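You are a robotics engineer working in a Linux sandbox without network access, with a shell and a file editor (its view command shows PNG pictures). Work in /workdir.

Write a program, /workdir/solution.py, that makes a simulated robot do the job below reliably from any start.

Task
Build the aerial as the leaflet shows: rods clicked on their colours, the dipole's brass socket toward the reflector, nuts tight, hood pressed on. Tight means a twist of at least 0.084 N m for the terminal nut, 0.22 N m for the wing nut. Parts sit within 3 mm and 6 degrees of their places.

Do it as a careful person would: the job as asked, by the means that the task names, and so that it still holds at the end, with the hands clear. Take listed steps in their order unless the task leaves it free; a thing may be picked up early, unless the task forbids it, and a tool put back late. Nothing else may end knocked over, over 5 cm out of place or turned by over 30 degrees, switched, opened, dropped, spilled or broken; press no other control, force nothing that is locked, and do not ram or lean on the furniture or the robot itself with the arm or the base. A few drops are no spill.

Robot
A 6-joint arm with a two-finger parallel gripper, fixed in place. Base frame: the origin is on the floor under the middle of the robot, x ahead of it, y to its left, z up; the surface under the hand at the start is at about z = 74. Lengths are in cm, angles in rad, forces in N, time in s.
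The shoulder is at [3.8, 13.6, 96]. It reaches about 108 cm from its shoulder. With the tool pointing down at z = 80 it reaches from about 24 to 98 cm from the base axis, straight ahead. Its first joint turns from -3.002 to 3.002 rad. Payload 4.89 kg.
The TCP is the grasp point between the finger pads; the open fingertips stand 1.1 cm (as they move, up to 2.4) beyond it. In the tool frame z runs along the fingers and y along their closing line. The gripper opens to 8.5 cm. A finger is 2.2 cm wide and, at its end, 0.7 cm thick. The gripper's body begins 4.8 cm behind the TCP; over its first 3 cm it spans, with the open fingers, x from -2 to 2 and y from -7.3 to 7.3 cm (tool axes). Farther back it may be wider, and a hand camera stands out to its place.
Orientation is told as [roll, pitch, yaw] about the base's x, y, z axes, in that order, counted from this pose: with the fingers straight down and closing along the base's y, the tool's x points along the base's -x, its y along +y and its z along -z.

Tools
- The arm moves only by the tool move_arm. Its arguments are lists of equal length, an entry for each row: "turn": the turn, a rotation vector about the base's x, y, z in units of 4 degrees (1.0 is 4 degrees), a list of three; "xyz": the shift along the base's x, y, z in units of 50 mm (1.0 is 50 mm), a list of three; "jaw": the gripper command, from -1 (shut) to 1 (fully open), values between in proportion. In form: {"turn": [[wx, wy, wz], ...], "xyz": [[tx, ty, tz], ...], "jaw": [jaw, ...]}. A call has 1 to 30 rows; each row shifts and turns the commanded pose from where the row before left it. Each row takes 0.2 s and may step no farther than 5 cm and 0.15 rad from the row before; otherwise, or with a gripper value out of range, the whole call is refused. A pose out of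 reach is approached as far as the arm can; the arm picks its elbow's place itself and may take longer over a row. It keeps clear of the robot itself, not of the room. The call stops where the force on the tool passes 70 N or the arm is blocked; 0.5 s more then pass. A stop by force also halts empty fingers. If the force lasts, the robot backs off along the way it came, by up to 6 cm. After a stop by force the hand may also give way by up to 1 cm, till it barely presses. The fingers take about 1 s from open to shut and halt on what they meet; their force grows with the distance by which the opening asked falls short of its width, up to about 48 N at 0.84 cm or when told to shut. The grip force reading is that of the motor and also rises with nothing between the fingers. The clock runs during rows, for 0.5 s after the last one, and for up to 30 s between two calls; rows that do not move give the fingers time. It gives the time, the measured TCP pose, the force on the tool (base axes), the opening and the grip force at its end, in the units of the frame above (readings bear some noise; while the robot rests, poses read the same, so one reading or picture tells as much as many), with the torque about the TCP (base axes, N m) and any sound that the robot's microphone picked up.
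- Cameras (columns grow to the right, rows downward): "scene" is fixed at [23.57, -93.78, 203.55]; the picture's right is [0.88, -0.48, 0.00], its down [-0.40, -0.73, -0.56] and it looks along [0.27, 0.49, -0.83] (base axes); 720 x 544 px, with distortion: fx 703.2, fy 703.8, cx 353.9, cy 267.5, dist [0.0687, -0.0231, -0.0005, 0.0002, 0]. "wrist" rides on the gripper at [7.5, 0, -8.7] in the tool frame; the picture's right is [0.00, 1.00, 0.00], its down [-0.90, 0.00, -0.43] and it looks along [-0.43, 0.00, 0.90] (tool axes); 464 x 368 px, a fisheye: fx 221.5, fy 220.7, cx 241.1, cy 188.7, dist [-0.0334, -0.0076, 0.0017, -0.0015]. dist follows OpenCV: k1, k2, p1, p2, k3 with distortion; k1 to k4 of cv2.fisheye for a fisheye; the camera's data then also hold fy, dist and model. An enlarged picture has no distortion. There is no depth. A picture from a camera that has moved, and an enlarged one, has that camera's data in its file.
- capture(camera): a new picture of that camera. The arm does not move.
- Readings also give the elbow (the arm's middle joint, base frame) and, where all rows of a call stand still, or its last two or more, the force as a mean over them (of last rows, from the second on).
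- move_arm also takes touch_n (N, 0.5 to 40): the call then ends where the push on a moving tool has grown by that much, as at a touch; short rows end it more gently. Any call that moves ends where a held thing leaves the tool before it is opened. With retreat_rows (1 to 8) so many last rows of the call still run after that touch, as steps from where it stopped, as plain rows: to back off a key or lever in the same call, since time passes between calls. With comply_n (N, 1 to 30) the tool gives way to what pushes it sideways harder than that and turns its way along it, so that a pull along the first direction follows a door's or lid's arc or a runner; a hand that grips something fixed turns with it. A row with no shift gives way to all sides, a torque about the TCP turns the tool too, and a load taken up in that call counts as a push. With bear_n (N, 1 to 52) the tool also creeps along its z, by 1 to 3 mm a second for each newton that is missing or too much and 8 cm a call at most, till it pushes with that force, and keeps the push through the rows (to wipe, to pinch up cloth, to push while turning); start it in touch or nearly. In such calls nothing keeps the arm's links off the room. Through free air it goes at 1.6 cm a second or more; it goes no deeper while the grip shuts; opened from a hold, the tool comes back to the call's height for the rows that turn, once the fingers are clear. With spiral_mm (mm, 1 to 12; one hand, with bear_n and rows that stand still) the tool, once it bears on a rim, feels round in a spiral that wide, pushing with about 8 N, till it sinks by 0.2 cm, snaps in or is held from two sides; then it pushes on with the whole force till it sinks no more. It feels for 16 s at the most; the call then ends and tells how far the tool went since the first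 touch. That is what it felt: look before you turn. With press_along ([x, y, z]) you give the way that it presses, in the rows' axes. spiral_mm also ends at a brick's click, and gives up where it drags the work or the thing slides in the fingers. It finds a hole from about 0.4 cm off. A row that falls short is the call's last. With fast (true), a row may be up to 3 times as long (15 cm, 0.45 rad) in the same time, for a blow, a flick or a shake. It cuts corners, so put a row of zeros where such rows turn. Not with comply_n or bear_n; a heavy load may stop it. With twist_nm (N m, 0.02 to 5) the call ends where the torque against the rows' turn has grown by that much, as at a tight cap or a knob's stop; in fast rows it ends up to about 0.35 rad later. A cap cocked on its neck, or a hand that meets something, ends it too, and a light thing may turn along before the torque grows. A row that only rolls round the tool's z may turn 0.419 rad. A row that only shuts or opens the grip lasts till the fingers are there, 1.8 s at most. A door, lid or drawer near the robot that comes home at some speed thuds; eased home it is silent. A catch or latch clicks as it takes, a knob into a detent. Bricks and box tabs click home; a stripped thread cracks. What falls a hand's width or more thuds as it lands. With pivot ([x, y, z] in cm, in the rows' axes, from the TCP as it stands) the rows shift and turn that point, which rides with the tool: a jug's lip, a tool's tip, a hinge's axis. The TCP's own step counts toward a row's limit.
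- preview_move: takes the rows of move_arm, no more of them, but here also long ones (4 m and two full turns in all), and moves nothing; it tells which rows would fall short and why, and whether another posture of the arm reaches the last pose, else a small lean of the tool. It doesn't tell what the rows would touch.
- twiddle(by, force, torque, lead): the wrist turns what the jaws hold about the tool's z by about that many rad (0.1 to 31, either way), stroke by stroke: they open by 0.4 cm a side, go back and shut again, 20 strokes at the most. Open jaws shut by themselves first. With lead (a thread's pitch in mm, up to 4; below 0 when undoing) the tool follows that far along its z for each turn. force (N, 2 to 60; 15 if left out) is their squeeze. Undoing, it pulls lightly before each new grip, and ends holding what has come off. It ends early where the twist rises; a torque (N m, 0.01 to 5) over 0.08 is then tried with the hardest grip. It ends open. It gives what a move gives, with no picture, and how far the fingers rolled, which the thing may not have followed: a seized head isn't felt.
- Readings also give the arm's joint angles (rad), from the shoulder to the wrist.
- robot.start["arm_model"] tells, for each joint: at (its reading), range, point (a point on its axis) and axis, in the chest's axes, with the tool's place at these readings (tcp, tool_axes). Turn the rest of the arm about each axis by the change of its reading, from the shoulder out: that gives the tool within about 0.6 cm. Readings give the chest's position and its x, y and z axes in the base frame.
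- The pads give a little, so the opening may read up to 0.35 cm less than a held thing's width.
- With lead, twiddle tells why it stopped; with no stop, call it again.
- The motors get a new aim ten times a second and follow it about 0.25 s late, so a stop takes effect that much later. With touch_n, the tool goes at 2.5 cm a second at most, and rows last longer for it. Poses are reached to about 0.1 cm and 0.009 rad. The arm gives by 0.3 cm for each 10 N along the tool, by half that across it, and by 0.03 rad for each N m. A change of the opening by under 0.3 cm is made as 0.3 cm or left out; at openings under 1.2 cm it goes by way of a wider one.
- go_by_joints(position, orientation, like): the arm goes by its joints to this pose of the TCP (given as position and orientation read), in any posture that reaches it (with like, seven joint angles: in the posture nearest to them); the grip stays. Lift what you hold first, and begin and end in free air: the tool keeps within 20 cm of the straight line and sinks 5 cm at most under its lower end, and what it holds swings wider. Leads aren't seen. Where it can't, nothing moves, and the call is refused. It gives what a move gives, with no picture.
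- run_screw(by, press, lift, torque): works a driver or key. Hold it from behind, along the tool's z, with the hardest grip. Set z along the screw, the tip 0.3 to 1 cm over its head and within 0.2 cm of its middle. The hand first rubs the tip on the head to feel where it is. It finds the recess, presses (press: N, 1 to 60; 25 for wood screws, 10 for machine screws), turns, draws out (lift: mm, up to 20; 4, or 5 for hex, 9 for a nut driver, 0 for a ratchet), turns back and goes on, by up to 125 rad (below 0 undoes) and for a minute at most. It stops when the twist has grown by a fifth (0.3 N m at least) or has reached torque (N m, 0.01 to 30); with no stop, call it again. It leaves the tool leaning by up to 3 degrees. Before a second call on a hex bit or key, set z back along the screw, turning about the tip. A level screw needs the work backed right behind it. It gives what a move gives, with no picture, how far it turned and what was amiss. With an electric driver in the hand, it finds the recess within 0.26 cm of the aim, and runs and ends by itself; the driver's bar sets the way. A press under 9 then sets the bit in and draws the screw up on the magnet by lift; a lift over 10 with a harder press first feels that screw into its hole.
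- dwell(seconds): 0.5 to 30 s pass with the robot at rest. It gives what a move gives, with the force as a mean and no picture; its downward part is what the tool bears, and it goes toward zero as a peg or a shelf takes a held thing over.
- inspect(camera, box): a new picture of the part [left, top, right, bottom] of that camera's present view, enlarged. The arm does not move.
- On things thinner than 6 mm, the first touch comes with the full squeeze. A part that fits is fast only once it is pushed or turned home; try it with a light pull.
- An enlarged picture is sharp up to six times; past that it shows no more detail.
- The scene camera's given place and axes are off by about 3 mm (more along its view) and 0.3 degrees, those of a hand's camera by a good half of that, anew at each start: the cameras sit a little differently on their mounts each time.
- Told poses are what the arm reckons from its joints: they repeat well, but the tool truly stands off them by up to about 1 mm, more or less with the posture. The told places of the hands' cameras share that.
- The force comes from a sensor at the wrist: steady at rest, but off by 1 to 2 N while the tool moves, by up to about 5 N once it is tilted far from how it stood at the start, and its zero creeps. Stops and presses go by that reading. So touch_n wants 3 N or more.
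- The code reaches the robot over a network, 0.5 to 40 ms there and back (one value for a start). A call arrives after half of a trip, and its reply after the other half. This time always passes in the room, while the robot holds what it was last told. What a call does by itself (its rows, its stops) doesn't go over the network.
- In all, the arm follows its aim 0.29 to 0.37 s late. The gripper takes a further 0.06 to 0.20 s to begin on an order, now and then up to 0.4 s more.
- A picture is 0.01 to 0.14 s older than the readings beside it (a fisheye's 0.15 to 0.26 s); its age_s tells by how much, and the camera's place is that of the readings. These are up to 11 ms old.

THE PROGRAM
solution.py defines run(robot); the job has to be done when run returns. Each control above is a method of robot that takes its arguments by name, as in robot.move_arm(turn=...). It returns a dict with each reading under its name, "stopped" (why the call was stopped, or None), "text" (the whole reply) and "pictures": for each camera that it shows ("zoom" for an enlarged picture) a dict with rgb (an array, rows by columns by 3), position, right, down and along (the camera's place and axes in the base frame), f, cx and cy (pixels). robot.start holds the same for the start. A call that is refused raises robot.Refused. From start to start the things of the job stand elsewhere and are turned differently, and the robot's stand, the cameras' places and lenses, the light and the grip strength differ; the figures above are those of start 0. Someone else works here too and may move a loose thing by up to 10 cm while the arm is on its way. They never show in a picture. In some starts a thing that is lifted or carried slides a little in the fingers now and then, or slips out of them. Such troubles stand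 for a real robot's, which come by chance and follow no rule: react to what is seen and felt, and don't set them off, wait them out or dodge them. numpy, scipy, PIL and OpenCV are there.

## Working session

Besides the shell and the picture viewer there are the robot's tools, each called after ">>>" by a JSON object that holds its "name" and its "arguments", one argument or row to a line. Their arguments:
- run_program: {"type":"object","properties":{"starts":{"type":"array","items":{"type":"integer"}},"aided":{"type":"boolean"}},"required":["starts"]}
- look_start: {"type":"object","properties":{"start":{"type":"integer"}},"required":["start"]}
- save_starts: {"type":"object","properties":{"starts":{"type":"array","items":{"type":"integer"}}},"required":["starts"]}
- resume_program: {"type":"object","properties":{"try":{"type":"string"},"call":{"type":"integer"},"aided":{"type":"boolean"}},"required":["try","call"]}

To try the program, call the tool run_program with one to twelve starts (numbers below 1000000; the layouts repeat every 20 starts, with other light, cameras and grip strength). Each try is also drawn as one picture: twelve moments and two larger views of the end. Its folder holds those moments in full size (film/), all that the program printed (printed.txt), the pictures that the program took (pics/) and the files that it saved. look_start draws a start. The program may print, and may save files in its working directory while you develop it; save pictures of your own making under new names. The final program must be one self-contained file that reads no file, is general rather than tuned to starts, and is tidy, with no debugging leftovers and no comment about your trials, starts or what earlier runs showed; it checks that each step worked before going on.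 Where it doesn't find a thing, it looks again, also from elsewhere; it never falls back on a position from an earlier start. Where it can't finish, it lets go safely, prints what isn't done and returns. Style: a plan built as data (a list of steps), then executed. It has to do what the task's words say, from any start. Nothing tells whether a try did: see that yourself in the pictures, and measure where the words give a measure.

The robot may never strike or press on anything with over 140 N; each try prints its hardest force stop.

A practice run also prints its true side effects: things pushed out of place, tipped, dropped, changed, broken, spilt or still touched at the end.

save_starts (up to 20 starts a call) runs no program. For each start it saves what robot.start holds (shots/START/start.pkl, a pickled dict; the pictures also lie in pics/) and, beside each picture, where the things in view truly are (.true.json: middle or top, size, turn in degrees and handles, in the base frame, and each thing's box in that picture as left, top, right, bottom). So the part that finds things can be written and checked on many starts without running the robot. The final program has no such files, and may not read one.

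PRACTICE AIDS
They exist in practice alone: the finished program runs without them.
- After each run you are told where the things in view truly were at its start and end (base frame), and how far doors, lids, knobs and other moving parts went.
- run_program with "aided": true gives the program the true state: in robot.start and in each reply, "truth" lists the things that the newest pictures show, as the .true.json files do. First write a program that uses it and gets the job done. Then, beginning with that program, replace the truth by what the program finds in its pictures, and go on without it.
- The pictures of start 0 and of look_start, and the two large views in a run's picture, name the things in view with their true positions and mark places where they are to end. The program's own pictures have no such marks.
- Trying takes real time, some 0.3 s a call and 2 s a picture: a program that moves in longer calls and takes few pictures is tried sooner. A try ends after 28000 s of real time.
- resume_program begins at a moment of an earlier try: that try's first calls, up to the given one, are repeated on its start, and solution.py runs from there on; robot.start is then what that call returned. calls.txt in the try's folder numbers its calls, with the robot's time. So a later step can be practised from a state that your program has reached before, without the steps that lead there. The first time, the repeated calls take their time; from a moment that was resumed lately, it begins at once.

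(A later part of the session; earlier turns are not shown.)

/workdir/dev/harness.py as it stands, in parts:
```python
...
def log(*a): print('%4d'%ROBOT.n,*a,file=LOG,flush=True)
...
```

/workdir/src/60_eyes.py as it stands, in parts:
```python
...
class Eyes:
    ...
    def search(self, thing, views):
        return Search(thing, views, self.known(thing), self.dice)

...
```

>>> {"name": "resume_program", "arguments": {
  "try": "079_start1030",
  "call": 168
}}

```text
start 1030: the program ran to its end; ended at 528 s after 173 calls; force stops 0; side effects: none; picture: runs/080_start1030/film.png
truly, at the start (base frame, cm): reflector bar middle [70.2, -53.8, 75.0], turned 177.0 degrees; balun board middle [64.3, -26.0, 74.6], turned 159.0 degrees; wing nut middle [35.7, -24.4, 74.7], turned -30.0 degrees; folded dipole middle [47.1, -45.4, 76.8], turned -91.0 degrees; terminal nut middle [46.1, -27.4, 74.6], turned -110.0 degrees; terminal nut middle [48.9, -22.4, 74.6], turned -17.0 degrees; weather hood middle [68.8, -13.8, 75.4], turned 132.0 degrees; director rod middle [46.2, 5.1, 75.0], turned 0.0 degrees; director rod middle [68.7, 22.0, 75.0], turned 146.0 degrees; director rod middle [64.6, 1.1, 75.0], turned 149.0 degrees; director rod middle [58.7, 38.6, 75.0], turned -82.0 degrees; director rod middle [37.4, 0.8, 75.0], turned 170.0 degrees; short batten middle [50.9, -39.0, 75.2], turned -89.0 degrees
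truly, at the end (base frame, cm): reflector bar middle [56.3, 7.7, 79.8], turned -90.0 degrees; balun board middle [64.3, -26.0, 74.6], turned 159.0 degrees; wing nut middle [56.3, 7.8, 81.7], turned 57.0 degrees; folded dipole middle [47.1, -45.4, 76.8], turned -91.0 degrees; terminal nut middle [46.1, -27.4, 74.6], turned -110.0 degrees; terminal nut middle [48.9, -22.4, 74.6], turned -17.0 degrees; weather hood middle [68.8, -13.8, 75.4], turned 132.0 degrees; director rod middle [44.9, 28.9, 75.0], turned 14.0 degrees; director rod middle [68.7, 22.0, 75.0], turned 146.0 degrees; director rod middle [47.8, 47.1, 75.5], turned -75.0 degrees; director rod middle [58.7, 38.6, 75.0], turned -82.0 degrees; director rod middle [37.4, 0.8, 75.0], turned 170.0 degrees; long batten middle [61.5, 21.8, 75.2], turned -105.0 degrees; leaflet middle [89.6, -6.2, 87.3], turned -90.0 degrees
 216 RESULT True reflector
 341 RESULT True wing nut
```

```bash
cd /workdir; R=$(ls -d runs/* | tail -1); grep -E "study|pick|SETBACK|brought|RESULT" $R/log.txt | cut -c1-150; echo; echo 1035; grep -n -B8 -A5 -E "70 N|force on the tool pass|stopped in row.*force" runs/079_start1035/log.txt | cut -c1-230 | head -50
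```

```text
 177 study reflector True [63.7 0.3 78.8] tilt 161 lift 0.04 
 177 pick reflector w2.52 lean 49/40 hold [-0.87 -0.00 2.77] out [0.0 -0.0 3.0] to [71.5 -37.2 74.9] tilt 89
 198 study reflector True [71.4 -37.0 74.9] tilt 89 lift -0.01 
 198 pick reflector w2.52 lean 29/59 hold [-1.66 -0.00 1.52] out [-0.0 0.0 3.0] to [56.2 7.7 80.0] tilt 0
 213   brought reflector [0.12 -0.12 -0.15]
 216 RESULT True reflector
 225 study wing nut True [35.7 -24.4 74.7] tilt 89 lift 0.00 
 225 pick wing nut w3.70 lean 39/21 hold [-0.34 -0.00 2.15] out [-0.0 -0.0 3.0] to [38.8 -33.6 74.3] tilt 28
 247 study wing nut True [38.7 -33.5 74.8] tilt 0 lift 0.00 
 247 pick wing nut w3.70 lean 0/0 hold [0.00 0.00 2.10] out [0.0 -0.0 3.0] to [56.2 7.7 80.8] tilt 0
 263   brought wing nut [-0.06 0.08 0.64]
 341 RESULT True wing nut

1035
27- 171   gripped 0.8
28- 173   in_hand red rod near [-0.04 -0.06 -0.00][-0.0 -0.1 -0.0] 0.50 far [-0.02 -0.06 -0.07][-0.0 -0.4 -0.0] 0.57 
29- 175     move_arm {'touch_n': 4} 23 p [48.17 -43.91 80.00] F [-0.3 0.2 -0.5] M [0.01 -0.05 -0.01] op 0.8  
30- 176     move_arm {'touch_n': 4} 20 p [53.00 -47.53 80.02] F [-0.5 0.7 0.4] M [-0.11 0.00 -0.07] op 0.8  
31- 181     move_arm {'touch_n': 3} 21 p [68.53 -47.08 76.76] F [0.0 0.0 0.4] M [-0.02 -0.05 0.02] op 0.8 stopped in row 18: touch 
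32- 192 study wing nut False [47.3 -56.8 74.7] tilt 120 lift 0.00 
33- 201 study wing nut True [47.3 -56.8 74.7] tilt 89 lift -0.00 
34- 201 pick wing nut w1.66 lean 16/18 hold [0.18 0.00 2.33] out [-0.0 0.0 3.0] to [43.0 -60.8 74.9] tilt 108
35: 206     move_arm {} 3 p [46.71 -56.52 77.19] F [-3.2 2.8 5.8] M [0.09 -0.02 0.04] op 0.8 stopped in row 1: the force on the tool passed its limit at 74 N (the readings are from after the stop) 
36- 208 SETBACK the fingers did not close on the wing nut as they should op [2.64, 0.8, 2.64, 2.64]
37- 217 study wing nut True [47.4 -56.4 74.7] tilt 90 lift 0.01 
38- 217 pick wing nut w1.66 lean 16/18 hold [-0.18 -0.00 2.33] out [0.0 -0.0 3.0] to [44.3 -60.4 74.9] tilt 108
39- 223   gripped 1.73
40- 225   in_hand wing nut near [-0.14 0.04 -0.00][-0.0 0.0 -0.0] 0.63 far [-0.15 0.04 -0.00][-0.0 0.5 -0.0] 0.64 
```

```bash
cd /workdir; sed -n 1,62p src/65_planning.py; sed -n 143,300p src/65_planning.py; cat > dev/t79.py <<'P'
# outcome of picks by kind and width
import glob,re,collections
C=collections.defaultdict(collections.Counter)
for f in sorted(glob.glob('/workdir/runs/0[5-9]*/log.txt')):
    L=open(f).read().split('\n')
    for i,l in enumerate(L):
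        m=re.search(r'pick (.*?) w(\S+)',l)
        if not m: continue
        k=m[1].replace('first ','').replace('second ',''); k='rod' if k.endswith('rod') else k; out='ok'
        for x in L[i+1:i+14]:
            if 'DROPPING' in x or ' study ' in x or 'brought' in x or 'MISAIM' in x: break
            if 'passed its limit' in x: C[k,m[2]]['FORCE']+=1
            s=re.search(r'SETBACK (.*) op',x)
            if s: out=s[1].replace(m[1],'').replace('the ','')[:28].strip(); break
        C[k,m[2]][out]+=1
for k,v in sorted(C.items()): print(k,dict(v))
P
timeout 100 python3 dev/t79.py
```

```text
# ---------------------------------------------------------------- grips and moves

Pinch = namedtuple("Pinch", "frame half cost skew", defaults=[0.0])
Grips = namedtuple("Grips", "tool width cost")
Move = namedtuple("Move", "hold width way_in way_out target rough", defaults=[False])

PAD = 1.1
SPARE = 1.0
DROP = 0.15
LEAST_TIPS = {"nut": 0.72}
SWEEPS = 6000


def flat_pinch(axis, xs, ys, zs, cost=0.0):
    """A block of a thing that the pads may squeeze along an axis."""
    spans, axes = np.array([xs, ys, zs], float), rot(swing_onto(Y, axis))
    return [Pinch(pose(spans.mean(1), axes), np.abs((spans[:, 1] - spans[:, 0]) / 2 @ axes), cost)]


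def tube_pinches(x, z, ys, ways, cost):
    """Ways to squeeze a tube that runs along y, on either side of the thing's middle."""
    return [Pinch(pose((x, s * np.mean(ys), z), rot(angle * Y) @ rot(np.pi / 2 * Z)), np.array([np.ptp(ys) / 2, 0.3, 0.05]), cost)
            for s in both(1) for angle in np.arange(ways) * np.pi / ways]


def pinches_of(kind):
    if kind.endswith("rod"):
        return (flat_pinch(X, both(1.0), both(1.1), (0.1, 1.65)) + flat_pinch(Y, both(0.85), both(1.26), (-1.05, 1.65))
                + flat_pinch(Z, both(0.85), both(1.1), (-1.2, 1.8), 0.3) + tube_pinches(0, 1.2, (1.5, 6.2), 2, 0.8))
    return {
        "reflector": flat_pinch(X, both(0.9), both(11.8), (0.05, 0.75)) + flat_pinch(Z, both(0.85), both(11.8), (0, 0.8), 0.3)
        + flat_pinch(Y, both(0.8), both(1.26), (-1.1, -0.1), 0.3),
        "wing nut": flat_pinch(Y, both(0.2), both(0.69), (0.05, 0.75)) + flat_pinch(X, both(1.85), both(0.18), (1.2, 1.3), 0.3)
        + [flat_pinch(Z, both(0.05), both(0.15), (0, 1.66), 0.5)[0]._replace(skew=0.7)],
        "dipole": flat_pinch(X, both(2.1), both(3.5), (0.1, 1.45)) + flat_pinch(Y, both(1.9), both(3.7), (0.1, 1.45), 0.4)
        + [p for ys in ((-9, -4), (4, 9)) for p in flat_pinch(X, both(1.8), ys, (0.85, 0.95), 0.3)]
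        + [p for x in both(1.5) for p in tube_pinches(x, 0.9, (4, 9), 6, 0.8)],
        "balun": flat_pinch(X, both(0.9), both(0.45), (0.3, 1.1)) + flat_pinch(Y, both(0.7), both(0.65), (0.3, 1.1))
        + flat_pinch(X, both(1.2), both(2.8), (0, 0.16), 1.0) + flat_pinch(Y, both(1.1), both(2.9), (0, 0.16), 1.0),
        "nut": flat_pinch(Y, both(0.15), both(0.66), (0.05, 1.65)) + flat_pinch(Z, both(0.45), both(0.45), (0, 1.7), 0.6),
        "hood": flat_pinch(X, both(2.1), both(3.6), (0.9, 2.8)) + flat_pinch(Y, both(2.0), both(3.7), (0.9, 2.8), 0.3)
        + flat_pinch(Z, both(2.0), both(3.6), (0, 2.9), 0.8),
    }[kind]


def pinch_grips(shape, pinch):
    """Grips on a pinch from all round its axis. Dear are those that cover little of it, leave no margin or lie off the middle."""
    width = 2 * pinch.half[1]
    patch = np.array([(x, 0, z) for x in spread(pinch.half[0], 0.2 if pinch.half[0] > 0.3 else 0.1) for z in spread(pinch.half[2], 0.1)])
    body = carry(inv(pinch.frame), np.concatenate([shape.outline, shape.skin[:, :3]]))
    beside = body[np.abs(np.abs(body[:, 1]) - width / 2 - 1.0) < 0.92]
    tools, covers, costs = [], [], []
    for axes in rot(np.radians(np.arange(0, 360, 5.0))[:, None] * Y):
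        (x, _, z), (bx, _, bz) = (patch @ axes).T, (beside @ axes).T
        skew_x, _, skew_z = np.abs(pinch.skew * axes[0])
        sides = np.linspace(-1, 1, 11 if pinch.cost > 0.7 else 31) * (x.max() + 0.9)
        ends = z.min() + skew_z + np.arange(0.2, min(np.ptp(z) + 0.9, 3), 0.2 if x.max() > 2 else 0.1)
        side, end = np.array(list(itertools.product(sides, ends))).T[..., None]
        inside = np.minimum(PAD - skew_x - np.abs(x - side), end - skew_z - z)
        depth, covered = inside.max(-1), np.clip(inside / 0.45, 0, 1)
        leeway = np.maximum(np.abs(bx - side) - PAD, bz - end).min(-1, initial=1)
        free = (leeway > 0.2) & (depth > 0.19)


@functools.cache
def landings_of(kind):
    """The axes with which a thing may be let go on the bench. The wing nut and the reflector may be left to tip into a rest."""
    tipping = {"wing nut": np.outer([0, 0.5, -0.5, 1.9, -1.9, 2.09, -2.09, np.pi], X),
               "reflector": np.outer([0, 0.48, -0.48, np.pi / 2, -np.pi / 2, np.pi], Y)}
    return rot(tipping[kind]) if kind in tipping else rests_of(kind)


def landing_cost(kind, landing, grips):
    return bench_cost(laid(SHAPES[kind], np.zeros(3), landings_of(kind)[landing], DROP), grips)


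@functools.cache
def righting_grips(kind, landing):
    """The best grips that right a thing after a landing, on the bench or in its seat: one for each side that the camera may be on."""
    grips, rest = grips_of(kind), max(rests_of(kind), key=lambda axes: axes[2] @ landings_of(kind)[landing][2])
    lying, ups = laid(SHAPES[kind], np.zeros(3), rest), landings_of(kind)[:, 2, 2]
    onward = [landing_cost(kind, i, grips) for i in np.flatnonzero(ups > min(ups[landing] + 0.45, 0.8))]
    costs = grips.cost + bench_cost(lying, grips) + np.min(onward + [1.5 + lean_cost(grips.tool)], 0)
    sides = (lying[:3, :3] @ grips.tool[:, :3, 0].T)[::2].sum(0) > 0
    best = [np.flatnonzero(sides == side)[costs[sides == side].argmin()] for side in (False, True)]
    return [(grips.tool[i], grips.width[i], costs[i]) for i in best if np.isfinite(costs[i])]


class Planner:
    """Chooses how to grip a thing, how to get it out, and where to put it down if it can't go straight to its seat."""

    def __init__(self, room):
        self.room, self.misses, self.dead_ends = room, [], []
        self.dice = np.random.default_rng(2)

    def reach_cost(self, tools):
        """The cost of the arm's posture at each tool pose and a little above it."""
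        angles, slack, _ = self.room.linkage.solve(tools)
        slack = np.minimum(slack, self.room.linkage.solve(shifted(tools, 5 * Z))[1])
        costs = 0.02 * angles[:, 5] ** 2 + 0.3 * (1 - np.sin(angles[:, 4])) + 4 * np.maximum(0.3 - slack, 0)
        return np.where(slack > 0.17, costs, np.inf)

    def pick_cost(self, tools):
        """The cost of the arm's posture, and more where a grip has failed before."""
        return self.reach_cost(tools) + sum(0.8 * (stride(tools, T) < 5) for T in self.misses)

    def room_cost(self, tools, widths, thing):
        """The cost of the gaps that open hands and the arm keep at these tool poses."""
        skip = (thing,)
        gaps = by_width(widths, lambda which, width: np.minimum(
            self.room.hand_gap(tools[which], spare(width), skip, bench=False),
            self.room.hand_gap(tools[which], width, skip, bench=False)))
        return tightness(gaps, 0.13) + tightness(self.room.arm_gap(tools) - 1.0, 0.2)

    def shortlist(self, costs, count):
        """The cheapest entries and a sample of the dearer ones."""
        finite = np.flatnonzero(np.isfinite(costs))
        return finite[np.argsort(costs[finite] - 0.25 * self.dice.gumbel(size=len(finite)))[:count]]

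    def reachable(self, thing):
        """The grips that the arm can bring to a thing without touching the bench, with the thing's pose for each."""
        grips = grips_of(thing.kind)
        poses = twins(thing.kind, thing.pose)[:6 if thing.kind == "nut" else 1]
        costs = np.array([grips.cost + bench_cost(T, grips) for T in poses])
        which, index = np.nonzero(np.isfinite(costs))
        tools = poses[which] @ grips.tool[index]
        return tools, Grips(grips.tool[index], grips.width[index], costs[which, index] + self.pick_cost(tools))

    def ways_out(self, thing, count=700):
        """Lists of poses that get a thing clear, so that it can rise freely after the last; short ones come first."""
        T, dice, found = thing.pose, self.dice, []
        ways = [[shifted(T, 3 * unit(Z + d))] for d in [0 * Z, *0.6 * ring(1, 9, 12)]]
        if gap(T, self.room.seat_of(thing))[0] < 1:
            return ways[:1]
        for length in np.linspace(1, 20 ** 0.5, count) ** 2:
            lifted = shifted(T, dice.uniform(0.55, 1.8) * Z)
            direction = rot(dice.choice([0, np.pi, *dice.uniform(-np.pi, np.pi, 4)]) * Z) @ unit(T[:3, 1] * [1, 1, 0])
            yaw = dice.choice([0, dice.uniform(-1, 1)]) * min(length / 5, 0.9)
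            ways.append([lifted, shifted(turned(lifted, yaw * Z, thing.middle()), length * direction)])
        for way in ways:
            poses = self.along(T, way, 10)
            gaps = self.room.clearance(carry(poses, thing.shape.outline), 0.0, (thing,))
            if (gaps >= np.clip(0.15 * stride(poses, T) - 0.3, min(gaps[0], 0) - 0.1, 0.4)).all():
                found.append(way)
            if len(found) >= 14:
                break
        return found

    @staticmethod
    def along(start, way, rise):
        """Closely spaced poses from a start along a way, and straight up from its end."""
        stops = [start, *way, shifted(way[-1], rise * Z)]
        return np.concatenate([start[None]] + [line(a, b, 0.7, 0.06) for a, b in zip(stops, stops[1:])])

    def clear_way(self, tool, opening, ways, skip):
        """The first of these lists of tool poses that the hand can follow and rise from; None if none."""
        for way in ways:
            tools = self.along(tool, way, 3)
            gaps = np.minimum(self.room.hand_gap(tools, opening, skip), self.room.arm_gap(tools) - 0.8)
            least, aloft = np.clip(gaps[0] - 0.3, 0.02, 0.25), shifted(way[-1], np.arange(4, 11)[:, None] * Z)
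            if gaps[1:].min() >= least and self.room.hand_gap(aloft, opening, skip).min() >= least:
                return way
        return None

    def way_in(self, tool, width):
        """Where the open hand starts from to get to a grip, or goes to when it leaves it."""
        ways = [[shifted(tool, length * unit(share * Z - (1 - share) * tool[:3, 2]))]
                for length in (3.5, 7, 12) for share in (0, 0.5, 1)]
        return self.clear_way(tool, spare(width), ways, ())

    def complete(self, thing, tools, grips, target_for, limit=np.inf):
        """The cheapest of these grips for which there are ways in and out and a target."""
        some = self.shortlist(np.where(grips.cost < limit, grips.cost, np.inf), 1500)
        if not len(some):
            return None
        costs = grips.cost[some] + self.room_cost(tools[some], grips.width[some], thing)
        costs[costs > limit] = np.inf
        ranked = [i for i in np.r_[np.argsort(costs)[:8], self.shortlist(costs, 50)] if np.isfinite(costs[i])]
        ways = self.ways_out(thing) if ranked else []
        for i in some[ranked] if ways else []:
            load, width = Load(thing, inv(grips.tool[i])), grips.width[i]
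            way_in = self.way_in(tools[i], width)
            carried = (way @ inv(thing.pose) @ tools[i] for way in ways)
            way_out = None if way_in is None else self.clear_way(tools[i], width, carried, (thing,))
            target = None if way_out is None else target_for(load, width, way_out[-1])
            if target is not None:
                return Move(load.hold, width, [way_in[0], tools[i]], list(way_out), target)
        return None

    def to_seat(self, thing, seat, lenient):
        """A move that takes a thing to its seat, in an upright hand near its middle unless lenient; None if there is none."""
        tools, grips = self.reachable(thing)
        offsets, turned_on = np.hypot(*grips.tool[:, :2, 3].T), thing.kind.endswith("nut")
        plain = (grips.tool[:, 2, 2] < -0.9999) & (offsets < (0.25 if turned_on else 3.0))
        costs = np.where(plain, 0, 1.5 + lean_cost(grips.tool) if lenient and not turned_on else np.inf)
        grips = grips._replace(cost=grips.cost + costs + offsets * (4 if turned_on else 0.15))
        suited = grips.tool[:, 2, 3] - fingertip(grips.width) > LEAST_TIPS.get(thing.kind, -9)
        keep = self.shortlist(np.where(suited, grips.cost, np.inf), 60 if thing.kind == "nut" else 400)
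        tools, grips = tools[keep], Grips(*(column[keep] for column in grips))
        if not len(keep):
            return None
        seats = twins(thing.kind, seat)
        costs = np.array([self.reach_cost(T @ grips.tool) + self.room_cost(T @ grips.tool, grips.width, thing) for T in seats])

        def best_seat(load, width, start):
            i = np.abs(grips.tool - inv(load.hold)).sum((1, 2)).argmin()
            T = seats[costs[:, i].argmin()]
            return T if self.room.route(start, shifted(T @ grips.tool[i], 3 * Z), width, load) is not None else None
        return self.complete(thing, tools, grips._replace(cost=grips.cost + costs.min(0)), best_seat)

    def to_bench(self, thing, limit=np.inf):
        """A move that puts a thing on a bare spot, as nearly upright as a grip within the limit of cost allows; else None."""
        tools, grips = self.reachable(thing)
        self.dead_ends.append((thing, thing.pose))
        ups = landings_of(thing.kind)[:, 2, 2]
        all_costs = np.array([grips.cost + landing_cost(thing.kind, i, grips) for i in range(len(ups))])
        for landing in np.argsort(all_costs.min(1, initial=9) - 2 * ups - 20 * np.digitize(ups, (-0.8, 0.8))):
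            costs = all_costs[landing]
            spots = functools.cache(lambda: self.spots(thing, landing))
            move = self.complete(thing, tools, grips._replace(cost=costs), lambda *held: self.best_spot(*spots(), *held), limit)
('balun', '1.30') {'ok': 1}
('balun', '1.80') {'ok': 39}
('dipole', '4.20') {'ok': 48, 'has moved': 2, 'fingers did not close on  as': 1, 'does not go onto its seat': 12}
('dipole', '7.40') {'ok': 6, 'there is no free way': 1}
('hood', '4.20') {'ok': 36, 'slipped out of fingers': 1}
('hood', '7.40') {'ok': 3}
('nut', '1.32') {'ok': 189, 'slipped out of fingers': 8, 'there is no free way': 1}
('nut', '1.50') {'ok': 1, 'fingers did not close on  as': 1}
('nut', '1.70') {'ok': 10, 'fingers met something on the': 3}
('nut', '2.25') {'ok': 1, 'fingers did not close on  as': 1}
('reflector', '0.80') {'ok': 39, "won't stand up": 6, 'slipped out of fingers': 1}
('reflector', '1.80') {'ok': 63, 'fingers did not close on  as': 5, 'FORCE': 1, 'slipped out of fingers': 5, 'fingers met something on the': 1}
('reflector', '2.52') {'ok': 9, 'has moved': 1}
('rod', '0.60') {'ok': 24, 'there is no free way': 2, 'slipped out of fingers': 1}
('rod', '2.00') {'ok': 172, 'slipped out of fingers': 3, 'does not go onto its seat': 3}
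('rod', '2.52') {'ok': 236, 'arm does not reach there': 1, 'slipped out of fingers': 11, 'has moved': 3, 'fingers did not close on  as': 1}
('rod', '3.00') {'ok': 27, 'has moved': 1}
('wing nut', '1.00') {'slipped out of fingers': 1}
('wing nut', '1.38') {'ok': 2}
('wing nut', '1.66') {'ok': 6, 'fingers did not close on  as': 9, 'FORCE': 1}
('wing nut', '1.75') {'ok': 1}
('wing nut', '2.00') {'ok': 2}
('wing nut', '2.50') {'has turned in fingers': 1, 'ok': 1}
('wing nut', '3.00') {'ok': 1, 'FORCE': 1, 'fingers did not close on  as': 1, 'there is no free way': 6}
('wing nut', '3.25') {'slipped out of fingers': 1}
('wing nut', '3.50') {'has turned in fingers': 1, 'ok': 1}
('wing nut', '3.64') {'ok': 2, 'fingers did not close on  as': 8, 'fingers met something on the': 4}
('wing nut', '3.70') {'ok': 127, 'fingers did not close on  as': 2, 'slipped out of fingers': 6, 'has moved': 2}
('wing nut', '3.75') {'has turned in fingers': 1}
```

```bash
cd /workdir && ls src && wc -l src/*.py && grep -n "flat_pinch" src/*.py
```

```text
10_geometry.py
20_shapes.py
30_arm.py
40_motion.py
50_pictures.py
55_fitting.py
60_eyes.py
65_planning.py
70_handling.py
80_building.py
90_plan.py
    96 src/10_geometry.py
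   226 src/20_shapes.py
   138 src/30_arm.py
   255 src/40_motion.py
   175 src/50_pictures.py
   273 src/55_fitting.py
   332 src/60_eyes.py
   413 src/65_planning.py
   154 src/70_handling.py
   194 src/80_building.py
    39 src/90_plan.py
  2295 total
src/65_planning.py:14:def flat_pinch(axis, xs, ys, zs, cost=0.0):
src/65_planning.py:28:        return (flat_pinch(X, both(1.0), both(1.1), (0.1, 1.65)) + flat_pinch(Y, both(0.85), both(1.26), (-1.05, 1.65))
src/65_planning.py:29:                + flat_pinch(Z, both(0.85), both(1.1), (-1.2, 1.8), 0.3) + tube_pinches(0, 1.2, (1.5, 6.2), 2, 0.8))
src/65_planning.py:31:        "reflector": flat_pinch(X, both(0.9), both(11.8), (0.05, 0.75)) + flat_pinch(Z, both(0.85), both(11.8), (0, 0.8), 0.3)
src/65_planning.py:32:        + flat_pinch(Y, both(0.8), both(1.26), (-1.1, -0.1), 0.3),
src/65_planning.py:33:        "wing nut": flat_pinch(Y, both(0.2), both(0.69), (0.05, 0.75)) + flat_pinch(X, both(1.85), both(0.18), (1.2, 1.3), 0.3)
src/65_planning.py:34:        + [flat_pinch(Z, both(0.05), both(0.15), (0, 1.66), 0.5)[0]._replace(skew=0.7)],
src/65_planning.py:35:        "dipole": flat_pinch(X, both(2.1), both(3.5), (0.1, 1.45)) + flat_pinch(Y, both(1.9), both(3.7), (0.1, 1.45), 0.4)
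src/65_planning.py:36:        + [p for ys in ((-9, -4), (4, 9)) for p in flat_pinch(X, both(1.8), ys, (0.85, 0.95), 0.3)]
src/65_planning.py:38:        "balun": flat_pinch(X, both(0.9), both(0.45), (0.3, 1.1)) + flat_pinch(Y, both(0.7), both(0.65), (0.3, 1.1))
src/65_planning.py:39:        + flat_pinch(X, both(1.2), both(2.8), (0, 0.16), 1.0) + flat_pinch(Y, both(1.1), both(2.9), (0, 0.16), 1.0),
src/65_planning.py:40:        "nut": flat_pinch(Y, both(0.15), both(0.66), (0.05, 1.65)) + flat_pinch(Z, both(0.45), both(0.45), (0, 1.7), 0.6),
src/65_planning.py:41:        "hood": flat_pinch(X, both(2.1), both(3.6), (0.9, 2.8)) + flat_pinch(Y, both(2.0), both(3.7), (0.9, 2.8), 0.3)
src/65_planning.py:42:        + flat_pinch(Z, both(2.0), both(3.6), (0, 2.9), 0.8),
```

```bash
cd /workdir && cat dev/mk.sh dev/final.sh dev/full.py && cat dev/t64.py && grep -n "rod\|seat" runs/079_start1034/log.txt | tail -60
```

```text
#!/bin/bash
# mk.sh script.py [state file]: builds a development solution.py; prints the call to resume from
cd /workdir; cat src/*.py dev/harness.py $1 > solution.py
if [ -n "$2" ]; then echo "STATE='$(cat $2)'" >> solution.py; python3 -c "
import pickle,zlib,base64;print('resume at call',pickle.loads(zlib.decompress(base64.b64decode(open('$2').read())))['n'])"; else echo "STATE=None" >> solution.py; fi
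python3 -m py_compile solution.py
#!/bin/bash
# builds the clean solution.py, with two blank lines between the sections
cd /workdir; python3 - <<'P'
import glob
open('solution.py','w').write('\n\n\n'.join(open(f).read().strip('\n') for f in sorted(glob.glob('src/*.py')))+'\n')
P
python3 -m py_compile solution.py; wc -l solution.py; awk '{ if (length($0)>m) m=length($0) } END { print "longest line", m }' solution.py; md5sum solution.py
def script(B):
    t0=time.process_time()
    for i,(action,name) in enumerate(PLAN_OF_WORK):
        if i<getattr(B,'step',0): continue
        ok=attempt(ROBOT,B,action,name); B.step=i+1; save(B,'%02d'%i); log('=== done',ok,action.__name__,name,'t',B.arm.reply.get('t'),'cpu %d'%(time.process_time()-t0))
        if not ok: say('FAILED',action.__name__,name); return
    say('BUILT')
# what the planner does at recorded studies: t64.py run:call ...
exec(open('/workdir/dev/lib.py').read())
np.set_printoptions(precision=2,suppress=True,linewidth=200)
for a in sys.argv[1:]:
    run,n=a.split(':'); n=int(n); run='runs/'+run
    e=[e for e in events(run) if e['shots'] and e['shots'][0][0]<=n<=e['shots'][-1][0]+1][0]
    E,TH,V=stage(e,'after'); room=E.room; room.linkage=state_room(run+'/state_00.txt').linkage; P=Planner(room); t=TH[e['name']]; t0=time.time()
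    m=P.to_bench(t,FAIR_COST); h=m is None and P.in_the_way(t)
    print(a,t.name,'tilt %d'%tilt_of(t.pose),m and ('rough' if m.rough else 'exact',m.width,round(lean(m.way_in[1])),at(m.hold,t.shape.middle),'closing',m.hold[1,:3]),h and h.name,m is None and not h and P.to_open(t) is not None and 'drag','%.1fs'%(time.time()-t0),flush=True)
6:  87 study yellow rod True [47.0 54.2 75.0] tilt 89 lift 0.00 
7:  87 pick yellow rod w2.52 lean 39/50 hold [-0.95 0.00 2.31] out [-0.0 -0.0 3.0] to [16.2 54.4 75.2] tilt 0
9:  95   in_hand yellow rod near [0.10 0.04 0.00][-0.0 -0.1 0.0] 0.71 far [0.11 0.04 0.07][-0.0 2.9 0.0] 0.76 
136: 608 === done True make_room red rod t 915.5 cpu 91
137: 617 study red rod True [38.1 64.3 76.8] tilt 0 lift 1.28 
138: 617 pick red rod w2.00 lean 0/0 hold [-0.00 -0.00 2.72] out [0.0 -0.0 3.0] to [55.1 38.8 80.0] tilt 0
140: 625   in_hand red rod near [0.05 0.07 0.00][0.0 0.0 -0.0] 0.37 far [0.17 0.09 -0.04][0.0 3.8 -0.0] 0.52 
142: 628   brought red rod [-0.01 -0.06 0.22]
145: 639 === done True click_on red rod t 953.3 cpu 94
146: 639 === done True make_room orange rod t 953.3 cpu 94
147: 648 study orange rod True [37.5 34.0 75.0] tilt 89 lift 0.00 
148: 648 pick orange rod w2.52 lean 0/0 hold [-1.03 0.00 1.65] out [-0.0 0.0 3.0] to [49.9 20.2 75.0] tilt 89
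150: 656   in_hand orange rod near [0.00 0.04 0.00][-0.0 0.0 0.0] 0.57 far [-0.11 0.03 0.14][-0.0 -1.5 0.0] 0.59 
152: 670 study orange rod True [50.3 20.5 75.0] tilt 89 lift 0.00 
153: 670 pick orange rod w2.52 lean 49/39 hold [-1.08 -0.00 2.17] out [-0.0 0.0 3.0] to [54.4 16.2 75.2] tilt 0
155: 678   in_hand orange rod near [0.17 0.07 0.00][0.0 0.0 -0.0] 0.66 far [0.11 0.06 0.11][0.0 0.6 0.0] 0.85 
157: 692 study orange rod True [54.4 16.2 75.5] tilt 0 lift 0.00 
158: 692 pick orange rod w2.00 lean 0/0 hold [0.00 0.00 2.52] out [0.0 0.0 3.0] to [59.0 34.9 80.0] tilt 0
160: 700   in_hand orange rod near [-0.11 0.07 -0.00][0.0 0.0 -0.0] 0.40 far [0.18 0.09 -0.30][0.0 5.8 -0.0] 0.52 
162: 703   brought orange rod [0.03 0.00 0.13]
165: 713 === done True click_on orange rod t 1046.2 cpu 102
166: 713 === done True make_room yellow rod t 1046.2 cpu 102
167: 722 study yellow rod True [15.6 53.7 75.5] tilt 0 lift 0.00 
168: 722 pick yellow rod w2.00 lean 0/0 hold [-0.00 -0.00 2.52] out [-0.0 0.0 3.0] to [62.9 31.1 80.0] tilt 0
170: 730   in_hand yellow rod near [0.08 0.06 0.00][0.0 -0.0 0.0] 0.36 far [0.03 0.06 0.36][0.0 3.6 0.0] 0.41 
174: 738   brought yellow rod [-0.01 -0.15 0.56]
177: 751 === done True click_on yellow rod t 1095.4 cpu 104
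178: 751 === done True make_room green rod t 1095.4 cpu 104
179: 760 study green rod True [37.5 75.3 75.1] tilt 87 lift 0.03 
180: 760 pick green rod w2.52 lean 42/45 hold [1.10 0.00 2.35] out [0.0 0.0 3.0] to [26.7 52.2 75.2] tilt 0
182: 768   in_hand green rod near [-0.02 -0.05 -0.00][0.0 -0.0 -0.0] 0.47 far [0.06 -0.05 -0.18][0.0 -0.2 -0.0] 0.56 
184: 782 study green rod True [26.6 52.8 75.5] tilt 0 lift 0.00 
185: 782 pick green rod w2.00 lean 0/0 hold [0.00 0.00 2.52] out [0.0 0.0 3.0] to [66.8 27.2 80.0] tilt 0
187: 790   in_hand green rod near [-0.06 0.06 -0.00][0.0 0.0 0.0] 0.42 far [0.17 0.06 -0.22][-0.0 4.4 -0.0] 0.52 
189: 793   brought green rod [0.02 0.04 0.10]
192: 805 === done True click_on green rod t 1169.2 cpu 110
193: 805 === done True make_room blue rod t 1169.2 cpu 110
194: 814 study blue rod True [21.9 69.2 75.0] tilt 89 lift 0.00 
195: 814 pick blue rod w2.52 lean 44/45 hold [-1.10 0.00 2.35] out [0.0 0.0 3.0] to [18.3 60.7 75.2] tilt 0
197: 823   in_hand blue rod near [0.03 0.05 0.00][0.0 0.0 -0.0] 0.76 far [-0.00 0.05 0.04][0.0 0.4 -0.0] 0.79 
199: 837 study blue rod True [18.3 60.6 75.5] tilt 0 lift 0.00 
200: 837 pick blue rod w2.00 lean 0/0 hold [-0.00 -0.00 2.52] out [0.0 0.0 3.0] to [70.7 23.3 80.0] tilt 0
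202: 845   in_hand blue rod near [-0.02 0.06 -0.00][0.0 -0.0 -0.0] 0.29 far [0.16 0.07 0.38][0.0 -1.5 -0.0] 0.47 
211: 866 SETBACK the blue rod does not go onto its seat op [2.0, 2.0, 2.0, 2.0]
213: 880 study blue rod True [60.7 9.9 75.5] tilt 0 lift 0.00 
214: 880 pick blue rod w2.00 lean 0/0 hold [-0.00 -0.00 2.52] out [-0.0 -0.0 3.0] to [70.7 23.3 80.0] tilt 0
216: 888   in_hand blue rod near [0.02 0.07 0.00][0.0 -0.0 -0.0] 0.35 far [0.05 0.08 0.62][0.0 1.1 -0.0] 0.46 
225: 909 SETBACK the blue rod does not go onto its seat op [2.0, 2.0, 2.0, 2.0]
227: 923 study blue rod True [60.8 9.9 75.5] tilt 0 lift 0.00 
228: 923 pick blue rod w2.00 lean 0/0 hold [-0.00 -0.00 2.52] out [-0.0 -0.0 3.0] to [70.7 23.3 80.0] tilt 0
230: 931   in_hand blue rod near [-0.11 0.08 -0.00][0.0 0.0 -0.0] 0.43 far [0.19 0.09 -0.30][0.0 5.5 -0.0] 0.54 
232: 934   brought blue rod [0.04 -0.06 0.42]
235: 945 === done True click_on blue rod t 1396.9 cpu 120
```

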